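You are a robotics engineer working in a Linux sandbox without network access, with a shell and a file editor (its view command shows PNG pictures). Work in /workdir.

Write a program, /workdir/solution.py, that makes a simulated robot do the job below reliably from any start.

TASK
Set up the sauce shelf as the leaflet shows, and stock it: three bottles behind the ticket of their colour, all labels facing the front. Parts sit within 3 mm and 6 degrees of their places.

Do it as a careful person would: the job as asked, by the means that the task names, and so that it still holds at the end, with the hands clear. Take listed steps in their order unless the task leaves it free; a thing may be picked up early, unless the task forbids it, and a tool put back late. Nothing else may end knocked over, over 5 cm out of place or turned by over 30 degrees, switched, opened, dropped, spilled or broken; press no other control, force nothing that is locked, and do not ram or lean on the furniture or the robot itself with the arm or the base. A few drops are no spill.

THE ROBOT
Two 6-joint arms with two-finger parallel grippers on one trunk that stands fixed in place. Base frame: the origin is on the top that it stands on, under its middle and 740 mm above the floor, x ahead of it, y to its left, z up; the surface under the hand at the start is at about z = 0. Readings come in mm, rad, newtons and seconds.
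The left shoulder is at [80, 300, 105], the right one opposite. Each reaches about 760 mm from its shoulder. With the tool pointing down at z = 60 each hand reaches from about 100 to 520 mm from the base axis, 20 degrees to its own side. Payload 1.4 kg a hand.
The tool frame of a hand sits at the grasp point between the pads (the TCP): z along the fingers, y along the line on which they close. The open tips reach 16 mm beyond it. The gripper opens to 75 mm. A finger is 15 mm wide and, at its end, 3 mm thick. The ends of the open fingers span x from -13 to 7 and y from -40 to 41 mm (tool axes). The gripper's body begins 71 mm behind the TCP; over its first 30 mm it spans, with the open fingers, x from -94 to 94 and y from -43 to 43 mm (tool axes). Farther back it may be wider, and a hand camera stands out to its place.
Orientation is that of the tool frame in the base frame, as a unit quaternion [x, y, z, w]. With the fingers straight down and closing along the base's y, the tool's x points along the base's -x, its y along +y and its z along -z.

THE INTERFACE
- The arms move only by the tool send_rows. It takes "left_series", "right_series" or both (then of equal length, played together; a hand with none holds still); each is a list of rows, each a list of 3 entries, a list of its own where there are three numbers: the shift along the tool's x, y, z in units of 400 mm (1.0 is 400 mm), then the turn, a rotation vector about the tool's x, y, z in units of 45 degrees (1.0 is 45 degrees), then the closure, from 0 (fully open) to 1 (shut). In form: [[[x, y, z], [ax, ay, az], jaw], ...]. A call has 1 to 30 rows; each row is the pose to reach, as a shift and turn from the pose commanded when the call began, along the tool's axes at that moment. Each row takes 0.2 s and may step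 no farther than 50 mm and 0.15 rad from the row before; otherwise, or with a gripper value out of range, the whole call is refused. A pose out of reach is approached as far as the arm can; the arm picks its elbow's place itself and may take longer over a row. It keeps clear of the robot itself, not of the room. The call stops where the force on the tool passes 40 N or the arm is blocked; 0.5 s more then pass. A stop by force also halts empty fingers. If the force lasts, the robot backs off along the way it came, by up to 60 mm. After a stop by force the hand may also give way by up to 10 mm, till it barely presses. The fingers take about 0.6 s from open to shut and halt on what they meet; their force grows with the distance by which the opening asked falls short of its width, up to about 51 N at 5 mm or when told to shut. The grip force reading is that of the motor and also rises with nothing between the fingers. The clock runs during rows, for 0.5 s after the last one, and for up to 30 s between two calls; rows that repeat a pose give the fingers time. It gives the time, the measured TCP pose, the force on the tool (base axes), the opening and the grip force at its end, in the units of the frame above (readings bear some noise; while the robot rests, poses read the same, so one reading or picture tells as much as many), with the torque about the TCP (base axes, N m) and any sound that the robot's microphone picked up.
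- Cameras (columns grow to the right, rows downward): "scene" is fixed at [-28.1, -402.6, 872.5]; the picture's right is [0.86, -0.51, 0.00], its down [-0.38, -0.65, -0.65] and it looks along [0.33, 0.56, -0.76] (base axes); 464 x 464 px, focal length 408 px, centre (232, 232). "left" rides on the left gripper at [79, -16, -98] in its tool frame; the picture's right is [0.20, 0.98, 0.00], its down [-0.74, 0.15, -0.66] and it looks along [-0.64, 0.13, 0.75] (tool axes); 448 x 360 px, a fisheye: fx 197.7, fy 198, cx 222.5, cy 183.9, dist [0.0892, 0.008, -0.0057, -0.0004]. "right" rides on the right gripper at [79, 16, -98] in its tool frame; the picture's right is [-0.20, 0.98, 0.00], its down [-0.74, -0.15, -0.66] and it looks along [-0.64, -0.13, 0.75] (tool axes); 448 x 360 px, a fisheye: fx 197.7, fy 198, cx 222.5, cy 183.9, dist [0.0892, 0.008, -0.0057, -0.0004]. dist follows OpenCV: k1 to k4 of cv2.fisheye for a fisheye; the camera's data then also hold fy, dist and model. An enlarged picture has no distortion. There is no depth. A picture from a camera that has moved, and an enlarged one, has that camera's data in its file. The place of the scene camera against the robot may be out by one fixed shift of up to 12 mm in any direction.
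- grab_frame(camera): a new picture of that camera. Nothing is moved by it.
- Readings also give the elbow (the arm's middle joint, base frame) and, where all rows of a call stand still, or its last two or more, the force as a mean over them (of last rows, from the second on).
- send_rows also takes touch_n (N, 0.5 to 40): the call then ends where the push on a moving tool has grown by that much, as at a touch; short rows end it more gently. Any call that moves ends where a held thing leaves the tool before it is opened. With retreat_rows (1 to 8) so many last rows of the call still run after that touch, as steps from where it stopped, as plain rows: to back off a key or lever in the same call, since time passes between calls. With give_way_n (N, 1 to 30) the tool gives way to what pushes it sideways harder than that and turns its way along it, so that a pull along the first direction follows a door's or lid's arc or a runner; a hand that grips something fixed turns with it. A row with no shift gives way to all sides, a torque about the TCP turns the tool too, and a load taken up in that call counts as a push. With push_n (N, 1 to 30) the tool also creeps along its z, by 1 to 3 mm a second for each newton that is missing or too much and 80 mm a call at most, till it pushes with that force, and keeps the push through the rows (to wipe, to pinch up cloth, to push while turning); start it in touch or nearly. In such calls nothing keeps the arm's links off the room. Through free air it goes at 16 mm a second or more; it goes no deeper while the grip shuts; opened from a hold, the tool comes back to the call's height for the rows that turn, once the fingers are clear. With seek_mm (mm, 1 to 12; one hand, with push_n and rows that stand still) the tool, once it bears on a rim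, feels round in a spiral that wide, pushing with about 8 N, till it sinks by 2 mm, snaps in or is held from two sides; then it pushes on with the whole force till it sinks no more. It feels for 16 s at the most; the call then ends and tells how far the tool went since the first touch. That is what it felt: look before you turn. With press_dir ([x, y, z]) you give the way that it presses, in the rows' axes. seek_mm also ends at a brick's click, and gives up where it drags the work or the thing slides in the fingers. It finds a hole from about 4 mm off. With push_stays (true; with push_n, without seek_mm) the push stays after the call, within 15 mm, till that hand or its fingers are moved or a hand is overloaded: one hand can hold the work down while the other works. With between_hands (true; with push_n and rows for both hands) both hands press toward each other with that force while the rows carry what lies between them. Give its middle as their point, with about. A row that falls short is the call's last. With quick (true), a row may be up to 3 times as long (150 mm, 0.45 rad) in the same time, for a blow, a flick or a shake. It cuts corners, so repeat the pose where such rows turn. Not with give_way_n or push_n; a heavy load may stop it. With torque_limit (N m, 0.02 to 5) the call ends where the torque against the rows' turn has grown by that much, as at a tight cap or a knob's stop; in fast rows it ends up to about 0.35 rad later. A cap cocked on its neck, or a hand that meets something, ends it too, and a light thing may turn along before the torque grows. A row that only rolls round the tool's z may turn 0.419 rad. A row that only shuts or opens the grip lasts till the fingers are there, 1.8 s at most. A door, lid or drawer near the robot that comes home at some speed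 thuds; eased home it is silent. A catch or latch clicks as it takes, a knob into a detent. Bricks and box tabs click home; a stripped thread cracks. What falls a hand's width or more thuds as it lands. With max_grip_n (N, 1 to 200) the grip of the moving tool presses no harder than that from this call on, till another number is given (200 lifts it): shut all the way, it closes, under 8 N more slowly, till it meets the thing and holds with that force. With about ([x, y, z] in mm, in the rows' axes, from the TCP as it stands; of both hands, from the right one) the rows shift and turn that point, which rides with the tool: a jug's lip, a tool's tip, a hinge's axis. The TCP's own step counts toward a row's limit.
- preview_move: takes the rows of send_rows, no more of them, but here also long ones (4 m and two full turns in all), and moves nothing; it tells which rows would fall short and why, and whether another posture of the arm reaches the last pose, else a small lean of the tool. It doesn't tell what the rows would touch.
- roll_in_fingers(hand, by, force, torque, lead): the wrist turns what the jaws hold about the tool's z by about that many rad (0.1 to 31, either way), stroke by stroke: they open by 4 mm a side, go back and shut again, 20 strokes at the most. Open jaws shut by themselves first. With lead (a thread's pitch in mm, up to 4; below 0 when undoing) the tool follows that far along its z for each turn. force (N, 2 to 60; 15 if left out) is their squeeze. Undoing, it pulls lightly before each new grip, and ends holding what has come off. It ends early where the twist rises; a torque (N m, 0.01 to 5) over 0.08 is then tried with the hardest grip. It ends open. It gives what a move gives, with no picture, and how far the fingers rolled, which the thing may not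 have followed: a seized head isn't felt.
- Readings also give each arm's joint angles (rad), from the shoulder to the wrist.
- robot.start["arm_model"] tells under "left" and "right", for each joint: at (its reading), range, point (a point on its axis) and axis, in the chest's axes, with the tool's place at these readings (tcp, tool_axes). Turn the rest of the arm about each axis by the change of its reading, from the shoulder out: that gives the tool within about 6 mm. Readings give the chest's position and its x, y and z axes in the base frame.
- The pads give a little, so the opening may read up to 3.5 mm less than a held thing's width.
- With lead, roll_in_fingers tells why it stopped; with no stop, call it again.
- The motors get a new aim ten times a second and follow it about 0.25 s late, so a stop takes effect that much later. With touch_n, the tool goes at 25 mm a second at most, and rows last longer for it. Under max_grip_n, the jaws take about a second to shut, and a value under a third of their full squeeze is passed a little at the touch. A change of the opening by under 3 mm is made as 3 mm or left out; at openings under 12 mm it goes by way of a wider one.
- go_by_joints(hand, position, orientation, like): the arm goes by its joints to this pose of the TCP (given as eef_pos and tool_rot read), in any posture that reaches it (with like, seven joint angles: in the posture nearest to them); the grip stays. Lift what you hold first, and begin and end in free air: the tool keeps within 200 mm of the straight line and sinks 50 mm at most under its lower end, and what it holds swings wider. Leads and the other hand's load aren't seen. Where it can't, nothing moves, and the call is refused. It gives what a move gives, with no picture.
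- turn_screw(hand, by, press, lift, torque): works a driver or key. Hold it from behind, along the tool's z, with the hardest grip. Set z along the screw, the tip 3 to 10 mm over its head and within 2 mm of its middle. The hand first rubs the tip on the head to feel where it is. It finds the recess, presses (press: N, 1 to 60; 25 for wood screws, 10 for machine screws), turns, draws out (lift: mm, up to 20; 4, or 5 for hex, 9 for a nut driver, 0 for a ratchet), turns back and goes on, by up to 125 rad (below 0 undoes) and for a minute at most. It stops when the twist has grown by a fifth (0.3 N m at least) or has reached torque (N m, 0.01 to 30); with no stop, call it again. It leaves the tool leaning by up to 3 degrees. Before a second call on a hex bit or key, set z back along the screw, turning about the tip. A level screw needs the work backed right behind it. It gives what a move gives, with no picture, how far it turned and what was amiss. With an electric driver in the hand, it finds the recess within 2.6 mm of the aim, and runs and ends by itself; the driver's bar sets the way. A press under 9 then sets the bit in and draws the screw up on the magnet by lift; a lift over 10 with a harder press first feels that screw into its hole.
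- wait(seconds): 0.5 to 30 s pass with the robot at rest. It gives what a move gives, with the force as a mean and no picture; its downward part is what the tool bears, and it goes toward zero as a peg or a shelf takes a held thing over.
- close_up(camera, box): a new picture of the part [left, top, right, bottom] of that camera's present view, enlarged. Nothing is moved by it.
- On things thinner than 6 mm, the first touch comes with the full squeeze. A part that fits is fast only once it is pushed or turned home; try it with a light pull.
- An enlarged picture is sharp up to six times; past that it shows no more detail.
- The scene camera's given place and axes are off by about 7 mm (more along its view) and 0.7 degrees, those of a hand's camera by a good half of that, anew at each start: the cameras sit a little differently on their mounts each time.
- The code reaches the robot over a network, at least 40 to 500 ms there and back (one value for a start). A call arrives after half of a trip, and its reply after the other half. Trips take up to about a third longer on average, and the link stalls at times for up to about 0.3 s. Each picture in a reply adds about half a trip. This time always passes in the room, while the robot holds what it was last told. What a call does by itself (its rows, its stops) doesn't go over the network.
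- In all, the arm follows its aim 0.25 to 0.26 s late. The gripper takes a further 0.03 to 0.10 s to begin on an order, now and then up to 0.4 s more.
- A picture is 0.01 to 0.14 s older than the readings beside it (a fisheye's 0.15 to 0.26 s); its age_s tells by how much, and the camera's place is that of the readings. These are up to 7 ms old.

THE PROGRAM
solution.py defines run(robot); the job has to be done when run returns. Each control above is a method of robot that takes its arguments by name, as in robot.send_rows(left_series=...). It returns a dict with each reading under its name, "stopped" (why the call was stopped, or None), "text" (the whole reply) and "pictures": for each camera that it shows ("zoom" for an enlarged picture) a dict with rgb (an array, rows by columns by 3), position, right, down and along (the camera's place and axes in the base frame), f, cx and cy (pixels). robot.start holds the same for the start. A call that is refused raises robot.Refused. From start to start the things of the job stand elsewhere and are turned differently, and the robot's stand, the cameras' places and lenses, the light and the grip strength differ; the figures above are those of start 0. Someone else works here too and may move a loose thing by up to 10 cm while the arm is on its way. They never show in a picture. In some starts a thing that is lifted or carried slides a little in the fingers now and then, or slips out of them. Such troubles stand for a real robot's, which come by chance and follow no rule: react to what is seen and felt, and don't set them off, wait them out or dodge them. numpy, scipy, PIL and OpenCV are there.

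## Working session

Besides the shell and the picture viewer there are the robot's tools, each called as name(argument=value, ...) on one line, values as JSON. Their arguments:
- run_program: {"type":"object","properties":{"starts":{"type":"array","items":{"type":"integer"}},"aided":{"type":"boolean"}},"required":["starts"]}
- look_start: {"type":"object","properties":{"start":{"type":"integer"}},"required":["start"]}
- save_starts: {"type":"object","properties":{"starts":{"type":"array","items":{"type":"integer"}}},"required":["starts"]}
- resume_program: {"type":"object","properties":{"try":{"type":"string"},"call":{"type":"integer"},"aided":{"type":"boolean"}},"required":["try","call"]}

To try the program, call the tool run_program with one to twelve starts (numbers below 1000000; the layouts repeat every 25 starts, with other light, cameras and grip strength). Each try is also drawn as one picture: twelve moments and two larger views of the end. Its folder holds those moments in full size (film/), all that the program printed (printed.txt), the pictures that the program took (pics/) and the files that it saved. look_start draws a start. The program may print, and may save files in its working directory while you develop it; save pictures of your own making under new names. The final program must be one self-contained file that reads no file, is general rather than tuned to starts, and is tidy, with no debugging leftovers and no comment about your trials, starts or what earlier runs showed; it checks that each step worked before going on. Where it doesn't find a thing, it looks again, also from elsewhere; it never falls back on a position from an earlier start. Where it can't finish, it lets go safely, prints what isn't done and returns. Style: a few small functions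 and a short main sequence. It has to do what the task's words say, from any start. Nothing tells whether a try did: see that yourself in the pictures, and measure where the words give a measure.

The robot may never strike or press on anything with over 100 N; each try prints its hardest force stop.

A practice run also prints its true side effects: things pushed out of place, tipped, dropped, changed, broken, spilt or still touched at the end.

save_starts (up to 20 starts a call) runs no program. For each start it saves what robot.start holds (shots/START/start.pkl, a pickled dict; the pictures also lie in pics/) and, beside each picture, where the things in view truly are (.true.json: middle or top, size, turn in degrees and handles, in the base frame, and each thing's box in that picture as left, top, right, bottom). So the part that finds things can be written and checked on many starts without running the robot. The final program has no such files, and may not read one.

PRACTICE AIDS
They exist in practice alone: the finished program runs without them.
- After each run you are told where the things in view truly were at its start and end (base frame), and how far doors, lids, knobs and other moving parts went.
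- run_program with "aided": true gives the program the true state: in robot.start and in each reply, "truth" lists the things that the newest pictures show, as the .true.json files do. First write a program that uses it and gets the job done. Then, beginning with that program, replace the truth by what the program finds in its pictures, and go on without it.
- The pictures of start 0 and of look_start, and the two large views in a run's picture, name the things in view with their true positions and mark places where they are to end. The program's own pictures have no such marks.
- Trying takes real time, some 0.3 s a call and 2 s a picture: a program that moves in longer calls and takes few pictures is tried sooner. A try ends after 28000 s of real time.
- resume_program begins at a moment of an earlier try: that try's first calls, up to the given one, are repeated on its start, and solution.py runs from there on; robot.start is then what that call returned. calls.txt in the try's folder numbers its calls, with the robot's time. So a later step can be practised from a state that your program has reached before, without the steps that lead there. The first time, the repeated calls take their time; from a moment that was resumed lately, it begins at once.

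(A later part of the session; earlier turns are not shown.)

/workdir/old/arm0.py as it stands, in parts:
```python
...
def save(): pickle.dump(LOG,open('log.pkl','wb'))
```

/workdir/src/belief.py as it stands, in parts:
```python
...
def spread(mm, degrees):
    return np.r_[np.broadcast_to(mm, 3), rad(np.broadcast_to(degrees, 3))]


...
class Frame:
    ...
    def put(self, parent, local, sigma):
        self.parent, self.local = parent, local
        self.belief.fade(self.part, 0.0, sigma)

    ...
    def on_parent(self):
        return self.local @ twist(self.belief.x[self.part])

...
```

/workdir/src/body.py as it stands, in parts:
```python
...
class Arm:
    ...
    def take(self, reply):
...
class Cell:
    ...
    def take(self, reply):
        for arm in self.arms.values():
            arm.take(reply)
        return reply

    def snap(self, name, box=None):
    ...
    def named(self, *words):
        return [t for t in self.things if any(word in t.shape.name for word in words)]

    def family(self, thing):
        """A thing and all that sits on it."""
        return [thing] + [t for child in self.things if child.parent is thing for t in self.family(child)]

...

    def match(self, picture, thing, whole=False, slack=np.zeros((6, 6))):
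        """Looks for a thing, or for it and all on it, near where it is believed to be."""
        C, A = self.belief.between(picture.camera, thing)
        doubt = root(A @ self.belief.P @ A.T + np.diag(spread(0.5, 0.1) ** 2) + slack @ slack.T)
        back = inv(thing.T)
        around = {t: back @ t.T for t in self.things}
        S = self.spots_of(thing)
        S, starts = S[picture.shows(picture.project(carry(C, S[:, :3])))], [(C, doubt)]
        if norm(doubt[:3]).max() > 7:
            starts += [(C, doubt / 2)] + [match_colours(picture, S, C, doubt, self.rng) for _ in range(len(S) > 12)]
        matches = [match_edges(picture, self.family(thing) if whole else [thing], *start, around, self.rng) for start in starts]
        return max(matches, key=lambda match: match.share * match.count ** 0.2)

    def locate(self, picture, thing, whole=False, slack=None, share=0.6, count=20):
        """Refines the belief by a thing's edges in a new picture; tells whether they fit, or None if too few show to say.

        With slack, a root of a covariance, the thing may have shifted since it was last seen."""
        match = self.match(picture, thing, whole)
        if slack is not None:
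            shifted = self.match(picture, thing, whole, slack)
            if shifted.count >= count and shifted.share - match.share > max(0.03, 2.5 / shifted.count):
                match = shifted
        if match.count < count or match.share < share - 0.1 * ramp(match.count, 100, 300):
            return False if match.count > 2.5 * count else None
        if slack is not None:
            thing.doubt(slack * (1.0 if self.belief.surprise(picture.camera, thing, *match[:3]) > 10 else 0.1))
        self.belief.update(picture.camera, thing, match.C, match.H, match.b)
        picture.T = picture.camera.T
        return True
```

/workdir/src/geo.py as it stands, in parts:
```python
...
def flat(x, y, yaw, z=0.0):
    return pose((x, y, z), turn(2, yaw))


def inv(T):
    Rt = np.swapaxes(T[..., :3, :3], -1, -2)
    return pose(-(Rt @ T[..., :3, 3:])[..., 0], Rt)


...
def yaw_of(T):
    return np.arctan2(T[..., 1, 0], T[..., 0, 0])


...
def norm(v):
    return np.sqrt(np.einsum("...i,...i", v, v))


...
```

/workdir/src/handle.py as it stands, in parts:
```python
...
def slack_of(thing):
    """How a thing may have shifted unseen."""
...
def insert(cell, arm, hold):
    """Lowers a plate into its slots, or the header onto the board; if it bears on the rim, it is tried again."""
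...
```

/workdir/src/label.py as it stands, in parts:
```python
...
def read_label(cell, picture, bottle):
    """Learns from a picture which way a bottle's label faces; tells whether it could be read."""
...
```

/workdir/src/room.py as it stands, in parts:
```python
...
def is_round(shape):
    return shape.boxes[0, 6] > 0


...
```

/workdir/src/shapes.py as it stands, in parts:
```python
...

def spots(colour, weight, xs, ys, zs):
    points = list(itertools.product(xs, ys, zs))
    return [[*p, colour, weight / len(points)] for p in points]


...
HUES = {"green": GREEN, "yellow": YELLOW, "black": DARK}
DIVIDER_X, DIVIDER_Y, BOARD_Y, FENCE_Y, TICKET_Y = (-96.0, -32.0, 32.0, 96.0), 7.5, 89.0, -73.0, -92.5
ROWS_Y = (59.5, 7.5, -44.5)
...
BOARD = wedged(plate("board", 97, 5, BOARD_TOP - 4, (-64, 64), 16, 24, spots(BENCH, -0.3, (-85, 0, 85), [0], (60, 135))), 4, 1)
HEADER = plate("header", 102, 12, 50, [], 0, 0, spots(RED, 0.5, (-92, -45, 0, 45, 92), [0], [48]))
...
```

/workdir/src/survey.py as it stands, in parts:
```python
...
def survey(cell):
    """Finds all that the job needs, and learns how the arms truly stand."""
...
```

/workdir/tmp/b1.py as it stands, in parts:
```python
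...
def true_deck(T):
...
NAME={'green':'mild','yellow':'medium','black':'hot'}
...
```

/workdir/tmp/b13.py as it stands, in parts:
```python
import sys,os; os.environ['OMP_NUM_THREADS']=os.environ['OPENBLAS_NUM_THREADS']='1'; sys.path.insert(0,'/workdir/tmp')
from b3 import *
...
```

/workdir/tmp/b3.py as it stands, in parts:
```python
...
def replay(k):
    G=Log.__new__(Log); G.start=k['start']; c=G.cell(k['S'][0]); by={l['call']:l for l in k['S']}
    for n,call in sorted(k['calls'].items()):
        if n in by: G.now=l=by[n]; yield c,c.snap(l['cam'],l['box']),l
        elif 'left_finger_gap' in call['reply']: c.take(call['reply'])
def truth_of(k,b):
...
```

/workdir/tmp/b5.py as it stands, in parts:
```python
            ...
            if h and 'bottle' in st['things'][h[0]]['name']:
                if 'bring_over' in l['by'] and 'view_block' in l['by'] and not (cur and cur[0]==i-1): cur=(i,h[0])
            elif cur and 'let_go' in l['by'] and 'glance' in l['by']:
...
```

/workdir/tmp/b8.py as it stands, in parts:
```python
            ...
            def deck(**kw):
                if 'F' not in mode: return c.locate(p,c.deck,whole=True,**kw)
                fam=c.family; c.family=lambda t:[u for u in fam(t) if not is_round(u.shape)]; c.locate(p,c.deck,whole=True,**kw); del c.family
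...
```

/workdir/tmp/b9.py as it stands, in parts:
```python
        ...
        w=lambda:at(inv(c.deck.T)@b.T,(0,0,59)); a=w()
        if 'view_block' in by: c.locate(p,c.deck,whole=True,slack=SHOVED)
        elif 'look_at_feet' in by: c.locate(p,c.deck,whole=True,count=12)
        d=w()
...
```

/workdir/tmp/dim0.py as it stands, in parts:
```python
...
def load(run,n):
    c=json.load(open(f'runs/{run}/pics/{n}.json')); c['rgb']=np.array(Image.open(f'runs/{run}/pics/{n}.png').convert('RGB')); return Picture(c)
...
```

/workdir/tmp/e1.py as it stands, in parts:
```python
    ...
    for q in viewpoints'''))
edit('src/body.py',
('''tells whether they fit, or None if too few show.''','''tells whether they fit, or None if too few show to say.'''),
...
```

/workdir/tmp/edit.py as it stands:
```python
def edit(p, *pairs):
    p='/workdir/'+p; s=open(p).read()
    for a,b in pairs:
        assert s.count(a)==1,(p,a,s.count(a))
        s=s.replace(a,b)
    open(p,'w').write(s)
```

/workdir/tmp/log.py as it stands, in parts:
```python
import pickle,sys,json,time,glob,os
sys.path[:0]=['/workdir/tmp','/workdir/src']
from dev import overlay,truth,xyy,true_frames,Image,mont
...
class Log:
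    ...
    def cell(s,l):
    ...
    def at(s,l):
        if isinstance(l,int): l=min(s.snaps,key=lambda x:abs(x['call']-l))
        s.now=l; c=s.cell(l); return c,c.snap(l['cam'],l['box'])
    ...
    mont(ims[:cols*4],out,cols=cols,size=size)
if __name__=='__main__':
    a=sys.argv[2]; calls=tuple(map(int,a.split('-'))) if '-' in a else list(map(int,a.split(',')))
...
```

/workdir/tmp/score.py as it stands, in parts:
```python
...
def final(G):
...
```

```bash
cd /workdir && cat > tmp/c1.py <<'E'
import sys,os; os.environ['OMP_NUM_THREADS']=os.environ['OPENBLAS_NUM_THREADS']='1'; sys.path.insert(0,'/workdir/tmp')
from log import *
from multiprocessing import Pool
def one(r):
    G=Log(r); out=[]
    for l in G.snaps:
        st=l['state']; n=sum('bottle' in t['name'] and t['parent']==[u['name'] for u in st['things']].index('deck') for t in st['things']) if any(u['name']=='deck' for u in st['things']) else 0
        if n<1: continue
        tag='over' if 'bring_over' in l['by'] and 'view_block' in l['by'] else 'feet' if 'look_at_feet' in l['by'] else None
        if not tag: continue
        h=[a['held'] for a in st['arms'].values() if a['held'] is not None]
        row=[int(r.split('start')[-1]),l['call'],tag=='feet',n]
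        for mode in (0,1,2):
            c,p=G.at(l); fam=c.family
            if mode: c.family=lambda t:[u for u in fam(t) if not is_round(u.shape) and (mode==1 or u.shape.name not in('board','header'))]
            a=c.arms[l['cam']]; before=inv(c.deck.T)@a.T
            m=c.match(p,c.deck,True); ok=c.locate(p,c.deck,True,slack=slack_of(c.deck) if tag=='over' else None,count=20 if tag=='over' else 12)
            row+=[m.count,m.share,{True:1,False:-1,None:0}[ok],*((inv(c.deck.T)@a.T)-before)[:3,3]]
        out.append(row)
    return out
if __name__=='__main__':
    with Pool(2) as P: A=np.vstack(P.map(one,sorted(glob.glob('/workdir/runs/028_*'))))
    np.save('/workdir/tmp/c1.npy',A)
    for f in (0,1):
        for lo,hi in((1,2),(3,5),(6,9)):
            B=A[(A[:,2]==f)&(A[:,3]>=lo)&(A[:,3]<=hi)]
            print('feet' if f else 'over',lo,hi,len(B),*[f"| n{np.median(B[:,4+6*m]):.0f} sh{np.median(B[:,5+6*m]):.2f} ok{(B[:,6+6*m]==1).mean():.2f} no{(B[:,6+6*m]==-1).mean():.2f} d{(B[:,7+6*m:10+6*m]-B[:,7:10]).std(0).round(1)}" for m in range(3)])
E
time python tmp/c1.py
```

```text
over 1 2 24 | n268 sh0.78 ok1.00 no0.00 d[0. 0. 0.] | n164 sh0.80 ok1.00 no0.00 d[0.2 0.7 0.2] | n84 sh0.70 ok0.83 no0.04 d[0.6 1.3 0.7]
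over 3 5 40 | n580 sh0.74 ok1.00 no0.00 d[0. 0. 0.] | n360 sh0.76 ok1.00 no0.00 d[1.1 0.8 0.3] | n284 sh0.75 ok0.95 no0.03 d[1.2 1.2 0.6]
over 6 9 47 | n529 sh0.74 ok0.77 no0.23 d[0. 0. 0.] | n202 sh0.77 ok0.89 no0.02 d[0.6 1.1 0.6] | n141 sh0.73 ok0.87 no0.00 d[1.  1.1 0.8]
feet 1 2 47 | n137 sh0.84 ok1.00 no0.00 d[0. 0. 0.] | n92 sh0.87 ok1.00 no0.00 d[0.1 0.6 0.2] | n76 sh0.91 ok1.00 no0.00 d[0.3 0.7 0.3]
feet 3 5 75 | n280 sh0.80 ok1.00 no0.00 d[0. 0. 0.] | n201 sh0.86 ok0.99 no0.01 d[0.4 0.6 0.5] | n170 sh0.86 ok1.00 no0.00 d[0.4 0.7 0.4]
feet 6 9 75 | n354 sh0.79 ok0.95 no0.05 d[0. 0. 0.] | n210 sh0.85 ok0.99 no0.00 d[0.5 0.6 0.3] | n194 sh0.86 ok0.99 no0.00 d[0.4 0.6 0.4]
real	1m28.037s
user	2m35.080s
sys	0m4.305s
```

```bash
cd /workdir/tmp && python b13.py; grep VIEW ../runs/029_start127/say.txt ../runs/030_start130/say.txt | cut -c1-120; sed -n 1,60p ../src/room.py
```

```text
029_start127 deck 643[-1.7  0.4] 646?[-0.9  0.3] 650[-0.3 -0.2] 653[ 0.2 -0.2] 656[ 0.7 -0.3] 662[ 0.2 -0. ] 665[-0.1 -0.4] 668[ 0.3 -0.3] 672[ 0.8 -0.2]
029_start127 frame 643[0.4 0.3] 646[ 0.2 -0.2] 650[ 0.1 -0.4] 653[-0.1 -0.2] 656[ 0.8 -0.5] 662[ 0.1 -0.3] 665[-0.3 -0.7] 668[-0.  -0.5] 672[ 0.2 -0.1]
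030_start130 deck 848[0.2 1. ] 851[-0.3  0.6] 854[-0.6  0.4] 858?[-0.4  0.5] 861[0.7 0.8] 867[-0.1  0.4] 870[ 0. -0.] 874[ 0.  -0.5] 878[-0.6  0. ]
030_start130 frame 848[0.1 0.9] 851[-0.   0.4] 854[-0.2  0.3] 858[ 0.  -0.1] 861[0.3 0.6] 867[-0.   0.5] 870[0.1 0.3] 874[-0.2 -0.3] 878[-0.2 -0.1]
../runs/029_start127/say.txt:[641 1091s c6] VIEW scene scene [-139. -269. 1072.]
../runs/029_start127/say.txt:[644 1095s c6] VIEW top left [  2.   1. 304.]
../runs/029_start127/say.txt:[648 1104s c6] VIEW left left [-182.  -54.  273.]
../runs/029_start127/say.txt:[651 1109s c7] VIEW front left [ -16. -185.  284.]
../runs/029_start127/say.txt:[654 1114s c7] VIEW right left [102. -51. 328.]
../runs/029_start127/say.txt:[660 1129s c8] VIEW top right [ 51. -81. 345.]
../runs/029_start127/say.txt:[663 1132s c8] VIEW left right [ -15. -142.  338.]
../runs/029_start127/say.txt:[666 1134s c8] VIEW front right [  -1. -204.  256.]
../runs/029_start127/say.txt:[670 1142s c9] VIEW right right [151. -32. 314.]
../runs/030_start130/say.txt:[846 1817s c5] VIEW scene scene [ -19.  421. 1091.]
../runs/030_start130/say.txt:[849 1822s c6] VIEW top left [-32.  28. 395.]
../runs/030_start130/say.txt:[852 1826s c6] VIEW left left [-134.    3.  285.]
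../runs/030_start130/say.txt:[856 1836s c7] VIEW front left [-16. -25. 344.]
../runs/030_start130/say.txt:[859 1840s c7] VIEW right left [133.  94. 320.]
../runs/030_start130/say.txt:[865 1855s c7] VIEW top right [-97.  50. 347.]
../runs/030_start130/say.txt:[868 1860s c8] VIEW left right [-190.   23.  289.]
../runs/030_start130/say.txt:[872 1868s c8] VIEW front right [ -70. -141.  220.]
../runs/030_start130/say.txt:[876 1879s c9] VIEW right right [-123.   52.  352.]
from label import *

# For each sphere of an arm: the room that it needs, and how much any further room counts.
SIZES = np.diff([0, *GROUPS, GROUPS[-1] + LINKS[-1][2]])
NEED, WORTH = np.repeat([[2, 2, 8, 10, 8, 14, 14, 12, 12], [1, 1, 1, 1, 1, 6, 2, 1, 1]], SIZES, 1)
FAR, APART = 25.0, 34.0
SWING = np.array([400.0, 400.0, 350.0, 220.0, 180.0, 120.0])
RAISED = ((-0.3, 1.47, 1.42), (0.0, 1.15, 1.45), (0.25, 0.95, 1.45), (-0.2, 1.15, 1.45), (-0.6, 1.9, 1.45), (-0.65, 2.25, 1.4))
Load = namedtuple("Load", "shape in_hand")


def from_boxes(local, half, radius):
    """How far points, given from the middles of boxes, lie from them."""
    out = abs(local) - half
    side = norm(np.maximum(out[..., :2] + radius[..., None], 0)) - radius
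    return np.hypot(np.maximum(side, 0), np.maximum(out[..., 2], 0))


def distances(points, T, boxes):
    """How far points lie from the nearest of the boxes at pose T."""
    return from_boxes(carry(inv(T), points)[..., None, :] - boxes[:, :3], boxes[:, 3:6], boxes[:, 6]).min(-1)


def from_segment(points, a, b):
    along = (b - a)[..., None, :]
    points = points - a[..., None, :]
    share = np.clip((points * along).sum(-1) / (along * along).sum(-1), 0, 1)
    return norm(points - share[..., None] * along)


def is_round(shape):
    return shape.boxes[0, 6] > 0


def outline(shape):
    """Some points on a shape's edges, or round its rims."""
    if is_round(shape):
        return np.array([(x, y, z) for r, z in ((25, 0), (25, 28), (25, 56), (25, 84), (CAP_RADIUS, 118))
                         for x, y in arc(0, 0, r, np.arange(0, 360, 30))])
    points = shape.edges[:, :3]
    return points[np.unique(np.round(points / 16), axis=0, return_index=True)[1]]


def with_slide(points):
    """The points of a load, and its lowest ones once more, as if it had slid down in the fingers."""
    return np.vstack([points, points[points[:, 2] < points[:, 2].min() + 14] - 10 * UP])


def arm_boxes(arm, q):
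    """An arm as an obstacle to the other one."""
    centres, radii = arm.balls(q, arm.opening)
    keep = np.r_[0:GROUPS[1]:5, GROUPS[1]:len(radii)]
    radii = radii[keep] + np.where(keep < GROUPS[1], 14, APART)
    return np.eye(4), np.c_[centres[keep], radii, radii, 0.85 * radii, radii]


class Room:
    """Tells how much room an arm has to spare in the cell as it is now."""

    def __init__(self, cell, arm, gap, load=None, skip=(), other_at=None):
```

```bash
cd /workdir/tmp && cat b2.py; ls -la b2.pkl; sed -n 1,60p ../src/geo.py
```

```text
"""offline: measure the stocked bottles from the review pictures"""
import sys; sys.path.insert(0,'/workdir/tmp')
from b1 import *
import body,sight
def cases(globs):
    for g in globs:
        for r in sorted(glob.glob('/workdir/runs/'+g)):
            G=Log(r); S=[l for l in G.snaps if 'review' in l['by'] or 'leans' in l['by']]
            if not S: continue
            last=max(l['call'] for l in G.snaps if any(a['held'] is not None for a in l['state']['arms'].values()))
            S=[l for l in S if l['call']>last][:6]
            if len(S)<4: continue
            T=final(G); D=inv(true_deck(T))
            tr=[(u['name'].split()[0],at(D,u['centre'])[:2]) for u in T if 'bottle' in u['name']]
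            calls={n:G.calls[n] for n in range(S[0]['call'],S[-1]['call']+1)}
            yield dict(run=r,start=G.start,S=S,calls=calls,tr=tr)
if __name__=='__main__':
    C=list(cases(sys.argv[1:])); pickle.dump(C,open('/workdir/tmp/b2.pkl','wb')); print(len(C),[len(c['S']) for c in C])
-rw-r--r-- 1 agent agent 225770391 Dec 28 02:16 b2.pkl
import contextlib
import copy
import itertools
from collections import namedtuple

import cv2
import numpy as np
from scipy.sparse import csr_matrix
from scipy.sparse.csgraph import dijkstra
from scipy.spatial.transform import Rotation

rad = np.radians


def turn(axis, angle):
    """Rotation matrices about base axis 0, 1 or 2; the angle may be an array."""
    angle = np.asarray(angle, float)
    out = np.zeros(angle.shape + (3, 3))
    i, j = (axis + 1) % 3, (axis + 2) % 3
    out[..., axis, axis] = 1
    out[..., i, i] = out[..., j, j] = np.cos(angle)
    out[..., j, i] = np.sin(angle)
    out[..., i, j] = -np.sin(angle)
    return out


def pose(p=(0, 0, 0), R=np.eye(3)):
    p, R = np.asarray(p, float), np.asarray(R, float)
    T = np.zeros(np.broadcast_shapes(p.shape[:-1], R.shape[:-2]) + (4, 4))
    T[..., :3, :3], T[..., :3, 3], T[..., 3, 3] = R, p, 1
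    return T


def flat(x, y, yaw, z=0.0):
    return pose((x, y, z), turn(2, yaw))


def inv(T):
    Rt = np.swapaxes(T[..., :3, :3], -1, -2)
    return pose(-(Rt @ T[..., :3, 3:])[..., 0], Rt)


def carry(T, points):
    return np.asarray(points, float) @ np.swapaxes(T[..., :3, :3], -1, -2) + T[..., None, :3, 3]


def at(T, point):
    return T[..., :3, :3] @ np.asarray(point, float) + T[..., :3, 3]


def twist(x):
    return pose(x[:3], Rotation.from_rotvec(x[3:6]).as_matrix())


def untwist(T):
    return np.r_[T[:3, 3], Rotation.from_matrix(T[:3, :3]).as_rotvec()]


def yaw_of(T):
    return np.arctan2(T[..., 1, 0], T[..., 0, 0])
```

```bash
cd /workdir && python - <<'E'
import sys; sys.path.insert(0,'tmp')
from edit import edit
edit('src/room.py',('''def is_round(shape):
    return shape.boxes[0, 6] > 0


''',''))
edit('src/shapes.py',('''def spots(colour''','''def is_round(shape):
    return shape.boxes[0, 6] > 0


def spots(colour'''),("7.5, 89.0, -73.0, -92.5","7.5, 89.2, -73.2, -92.5"))
edit('src/body.py',('''    def match(self, picture, thing, whole=False, slack=np.zeros((6, 6))):
        """Looks for a thing, or for it and all on it, near where it is believed to be."""''','''    def parts_on(self, thing):
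        return [t for t in self.family(thing)[1:] if not is_round(t.shape)]

    def match(self, picture, thing, along=(), slack=np.zeros((6, 6))):
        """Looks for a thing, along with some that sit on it, near where it is believed to be."""'''),
('self.family(thing) if whole else [thing], *start','[thing, *along], *start'),
('def locate(self, picture, thing, whole=False,','def locate(self, picture, thing, along=(),'),
('match = self.match(picture, thing, whole)\n','match = self.match(picture, thing, along)\n'),
('self.match(picture, thing, whole, slack)','self.match(picture, thing, along, slack)'))
E
grep -n "whole" src/*.py; sed -n 50,90p src/survey.py; sed -n 138,150p src/survey.py; sed -n 162,168p src/survey.py; grep -n "inspect(" src/*.py
```

```text
src/handle.py:46:    """Locates a thing with all that sits on it in a whole picture."""
src/handle.py:47:    return cell.locate(cell.snap(arm.side), block, whole=True, slack=slack_of(block))
src/handle.py:152:        cell.locate(picture, parent, whole=True, slack=slack_of(parent) if parent.parent and arm.held else None, count=12)
src/job.py:214:                if cell.locate(picture, board, whole=True) and cell.locate(picture, header):
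src/survey.py:59:        match = cell.match(picture, thing, whole=True)
src/survey.py:62:    return cell.locate(picture, thing, whole=True)
src/survey.py:84:                cell.locate(pictures[-1], thing, whole=True, count=100)
src/survey.py:141:def inspect(cell, picture, thing, whole=False, share=0.6):
src/survey.py:143:    zoom = cell.zoom(picture.name, np.vstack([corners_of(t) for t in (cell.family(thing) if whole else [thing])]))
src/survey.py:144:    if not cell.locate(zoom, thing, whole, share=share):
src/survey.py:166:        zoom, tickets = inspect(cell, pictures[-1], cell.holder, whole=True), cell.named("ticket")
        hand = arm.fk(picture.read + cell.belief.x[arm.offset]) if arm else np.eye(4)
        picture.T = hand @ picture.camera.on_parent


def best_turn(cell, picture, thing, T, turns, sigma):
    """Tries the thing at T in several turns, and takes the one whose edges fit the picture."""
    shares = []
    for yaw in turns:
        thing.put(None, T @ flat(0, 0, yaw), sigma)
        match = cell.match(picture, thing, whole=True)
        shares.append(match.share * (match.count > 40))
    thing.put(None, T @ flat(0, 0, turns[np.argmax(shares)]), sigma)
    return cell.locate(picture, thing, whole=True)


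def find_block(cell, pictures, thing, turns, sigma, middle=(300, 150), span=560, yaws=ALL_YAWS):
    """Finds the deck, the rack or the ticket holder by its colours, and makes sure by a close look."""
    for _, T in likely_places(pictures, cell.spots_of(thing), middle, span, yaws, 6, 3, 90, taken_by(cell, 12, thing)):
        thing.put(None, T, sigma)
        arm = nearest_arm(cell, T[:3, 3])
        for distance in (260, 320):
            if look_from(cell, arm, middle_of(thing), distance):
                pictures.append(cell.snap(arm.side))
                if best_turn(cell, pictures[-1], thing, T, turns, sigma):
                    return
    raise Setback(f"the {thing.shape.name} was not found")


def calibrate(cell, arm, pictures, things):
    """Learns the arm's joint errors and camera mount from views of the deck with the wrist bent each way."""
    for wrist in ((0.0, 0.0), (0.5, 1.2), (-0.5, 1.2), (-0.5, -1.2), (0.5, -1.2), (0.0, 0.0)):
        if look_from(cell, arm, middle_of(cell.deck), 280, lambda Q, rays: -rays[:, 2] - abs(Q[:, 4:] - wrist).sum(1)):
            pictures.append(cell.snap(arm.side))
            for thing in things:
                cell.locate(pictures[-1], thing, whole=True, count=100)


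def find_leaflet(cell, pictures):
    """Finds the leaflet, which tells where the room ends."""
    middle = cell.deck.T[:2, 3] + [200, 0]
    (_, T), = likely_places(pictures, LEAFLET.spots, middle, 200, rad(np.arange(-120, -59, 3)), 6)
    find_block(cell, pictures, cell.holder, [0.0], on_bench(6, 3))


def inspect(cell, picture, thing, whole=False, share=0.6):
    """Locates a thing in an enlarged part of the picture, which is returned if the thing is there."""
    zoom = cell.zoom(picture.name, np.vstack([corners_of(t) for t in (cell.family(thing) if whole else [thing])]))
    if not cell.locate(zoom, thing, whole, share=share):
        return None
    if is_round(thing.shape):
        read_label(cell, zoom, thing)
    picture.T = zoom.T
    return zoom

    for side in np.array([1, 1, -1, 1]) * np.sign(across[0]):
        if not look_from(cell, arm, middle_of(cell.holder), 240, lambda Q, rays: 2 * side * rays @ across):
            continue
        pictures.append(cell.snap(arm.side))
        zoom, tickets = inspect(cell, pictures[-1], cell.holder, whole=True), cell.named("ticket")
        names = [colour_at(zoom, ticket, band) for ticket in tickets] if zoom else []
        if set(names) == set(TICKETS):
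src/survey.py:141:def inspect(cell, picture, thing, whole=False, share=0.6):
src/survey.py:166:        zoom, tickets = inspect(cell, pictures[-1], cell.holder, whole=True), cell.named("ticket")
src/survey.py:187:    zoom = inspect(cell, picture, bottle, share=0.68)
```

```bash
cd /workdir && python - <<'E'
import sys; sys.path.insert(0,'tmp')
from edit import edit
edit('src/survey.py',('cell.match(picture, thing, whole=True)','cell.match(picture, thing, cell.parts_on(thing))'),
('return cell.locate(picture, thing, whole=True)','return cell.locate(picture, thing, cell.parts_on(thing))'),
('cell.locate(pictures[-1], thing, whole=True, count=100)','cell.locate(pictures[-1], thing, cell.parts_on(thing), count=100)'),
('def inspect(cell, picture, thing, whole=False, share=0.6):','def inspect(cell, picture, thing, share=0.6):'),
('for t in (cell.family(thing) if whole else [thing])]','for t in cell.family(thing)]'),
('cell.locate(zoom, thing, whole, share=share)','cell.locate(zoom, thing, cell.parts_on(thing), share=share)'),
('inspect(cell, pictures[-1], cell.holder, whole=True)','inspect(cell, pictures[-1], cell.holder)'))
edit('src/handle.py',('block, whole=True, slack','block, cell.parts_on(block), slack'),('Locates a thing with all that sits on it in a whole picture.','Locates a thing with the parts on it in a whole picture.'),
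('parent, whole=True, slack','parent, cell.parts_on(parent), slack'))
edit('src/job.py',('cell.locate(picture, board, whole=True)','cell.locate(picture, board, [header])'))
E
cat > tmp/b2.py <<'E'
"""offline: measure the stocked bottles from the review pictures"""
import sys; sys.path.insert(0,'/workdir/tmp')
from b1 import *
import body,sight
def cases(globs):
    for g in globs:
        for r in sorted(glob.glob('/workdir/runs/'+g)):
            G=Log(r); S=[l for l in G.snaps if 'review' in l['by'] or 'leans' in l['by']]
            if not S: continue
            last=max(l['call'] for l in G.snaps if any(a['held'] is not None for a in l['state']['arms'].values()))
            S=[l for l in S if l['call']>last][:6]
            if len(S)<4: continue
            T=final(G); D=inv(true_deck(T))
            tr=[(u['name'].split()[0],np.r_[at(D,u['centre'])[:2],(u['yaw']+np.degrees(yaw_of(D))+180)%360-180]) for u in T if 'bottle' in u['name']]
            calls={n:G.calls[n] for n in range(S[0]['call'],S[-1]['call']+1)}
            yield dict(run=r,start=G.start,S=S,calls=calls,tr=tr)
if __name__=='__main__':
    C=list(cases(sys.argv[1:])); pickle.dump(C,open('/workdir/tmp/b2.pkl','wb')); print(len(C),[len(c['S']) for c in C])
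E
cd tmp; python b2.py '025_*' '026_*' '028_*'
cat > c2.py <<'E'
import sys,os; os.environ['OMP_NUM_THREADS']=os.environ['OPENBLAS_NUM_THREADS']='1'; sys.path.insert(0,'/workdir/tmp')
from b1 import *
from multiprocessing import Pool
C=pickle.load(open('/workdir/tmp/b2.pkl','rb'))
def replay(k):
    G=Log.__new__(Log); G.start=k['start']; c=G.cell(k['S'][0]); by={l['call']:l for l in k['S']}
    for n,call in sorted(k['calls'].items()):
        if n in by: G.now=l=by[n]; yield c,c.snap(l['cam'],l['box']),l
        elif 'left_finger_gap' in call['reply']: c.take(call['reply'])
def truth_of(k,b):
    P=[p for n,p in k['tr'] if n==NAME[b.shape.name.split()[0]] and norm(p[:2]-b.on_parent[:2,3])<15]
    return P[0] if P else None
xyw=lambda T:np.r_[T[:2,3],np.degrees(yaw_of(T))]
def one(i):
    k=C[i]; out=[]; start=None
    for c,p,l in replay(k):
        B=c.named('bottle')
        if start is None: start={b:b.on_parent for b in B}; seen={b:np.full((3,3),np.nan) for b in B}; v=0
        low=[t for t in c.parts_on(c.deck) if t.shape not in (BOARD,HEADER)] if False else [t for t in c.parts_on(c.deck) if t.shape is not BOARD and t.shape is not HEADER]
        ok=c.locate(p,c.deck,low)
        if l['box']:
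            for b in B:
                b.put(c.deck,flat(*start[b][:2,3],yaw_of(start[b]),36),spread((2.5,2.5,.05),(.02,.02,3)))
                if ok and c.locate(p,b,count=14):
                    r=read_label(c,p,b); seen[b][v]=xyw(b.on_parent)*(1,1,1 if r else np.nan)
            v+=1
    return [np.vstack([truth_of(k,b),xyw(start[b]),seen[b]]) for b in B if truth_of(k,b) is not None]
if __name__=='__main__':
    with Pool(2) as P: A=np.array(sum(P.map(one,range(len(C))),[]))
    np.save('/workdir/tmp/c2.npy',A)
E
time python c2.py; cat > c3.py <<'E'
import numpy as np,warnings; warnings.simplefilter('ignore')
A=np.load('c2.npy'); T=A[:,0]
def rep(n,E):
    d=np.hypot(*E[:,:2].T); print(f'{n:10s}',(~np.isnan(E)).sum(0),'mean',np.nanmean(E,0).round(2),'sd',np.nanstd(E,0).round(2),'>2:',(d>2).sum(),'max',np.nanmax(d).round(1),'yaw>4',(abs(E[:,2])>4).sum())
for y in (59.5,7.5,-44.5):
    m=abs(T[:,1]-y)<15; print('row',y)
    rep('place',T[m]-np.c_[np.round(T[m,0]/64)*64,0*T[m,0]+y,0*T[m,0]]); rep('old',(T-A[:,1])[m])
    for v in range(3): rep(f'view{v}',(T-A[:,2+v])[m])
    rep('median',(T-np.nanmedian(A[:,2:],1))[m]); rep('median+old',(T-np.nanmedian(A[:,1:],1))[m])
E
python c3.py
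```

```text
34 [6, 6, 6, 6, 6, 6, 6, 6, 6, 6, 6, 6, 6, 6, 6, 6, 6, 6, 6, 6, 6, 6, 6, 6, 6, 6, 6, 6, 6, 6, 6, 6, 6, 6]
row 59.5
place      [71 71 71] mean [ 0.44  0.77 -0.19] sd [1.51 1.42 1.54] >2: 40 max 4.5 yaw>4 3
old        [71 71 71] mean [ 0.15  1.65 -0.16] sd [1.05 1.92 1.6 ] >2: 42 max 8.3 yaw>4 4
view0      [64 64  2] mean [0.12 1.34 1.43] sd [1.07 1.02 0.42] >2: 23 max 4.1 yaw>4 0
view1      [64 64  1] mean [ 0.05  1.13 -1.61] sd [1.15 1.3  0.  ] >2: 19 max 6.1 yaw>4 0
view2      [45 45  2] mean [0.22 1.18 0.36] sd [1.23 1.36 0.41] >2: 15 max 5.9 yaw>4 0
median     [70 70  4] mean [0.17 1.24 0.57] sd [0.88 0.94 0.84] >2: 18 max 3.9 yaw>4 0
median+old [71 71 71] mean [ 0.11  1.42 -0.15] sd [0.84 1.18 1.6 ] >2: 25 max 5.4 yaw>4 4
row 7.5
place      [70 70 70] mean [ 0.46  1.83 -0.72] sd [2.3  1.31 1.93] >2: 50 max 5.9 yaw>4 3
old        [70 70 70] mean [ 0.45  2.21 -0.45] sd [1.76 1.62 1.91] >2: 45 max 7.2 yaw>4 2
view0      [63 63  2] mean [0.35 0.87 0.63] sd [1.18 0.97 0.61] >2: 18 max 4.6 yaw>4 0
view1      [63 63  2] mean [0.07 0.65 0.14] sd [0.98 0.88 0.02] >2: 10 max 4.3 yaw>4 0
view2      [56 56  1] mean [0.05 0.56 0.87] sd [1.01 1.11 0.  ] >2: 10 max 4.6 yaw>4 0
median     [68 68  3] mean [0.22 0.67 0.43] sd [0.77 0.77 0.21] >2: 8 max 2.8 yaw>4 0
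median+old [70 70 70] mean [ 0.23  1.06 -0.45] sd [0.99 1.01 1.91] >2: 14 max 5.6 yaw>4 2
row -44.5
place      [68 68 68] mean [ 0.07  1.92 -0.27] sd [1.87 1.71 1.26] >2: 47 max 6.5 yaw>4 0
old        [68 68 68] mean [ 0.18  0.9  -0.16] sd [1.16 1.55 1.14] >2: 20 max 7.5 yaw>4 0
view0      [60 60  7] mean [0.11 0.41 0.21] sd [0.98 1.04 0.61] >2: 9 max 4.6 yaw>4 0
view1      [64 64 18] mean [-0.09  0.29  0.42] sd [0.73 0.75 0.68] >2: 4 max 4.3 yaw>4 0
view2      [58 58 16] mean [0.05 0.19 0.59] sd [0.95 0.86 0.93] >2: 4 max 4.1 yaw>4 0
median     [66 66 28] mean [0.12 0.31 0.52] sd [0.59 0.6  0.74] >2: 0 max 1.9 yaw>4 0
median+old [68 68 68] mean [0.06 0.47 0.  ] sd [0.63 0.78 1.03] >2: 4 max 3.1 yaw>4 0
real	1m1.371s
user	1m48.723s
sys	0m0.639s
```

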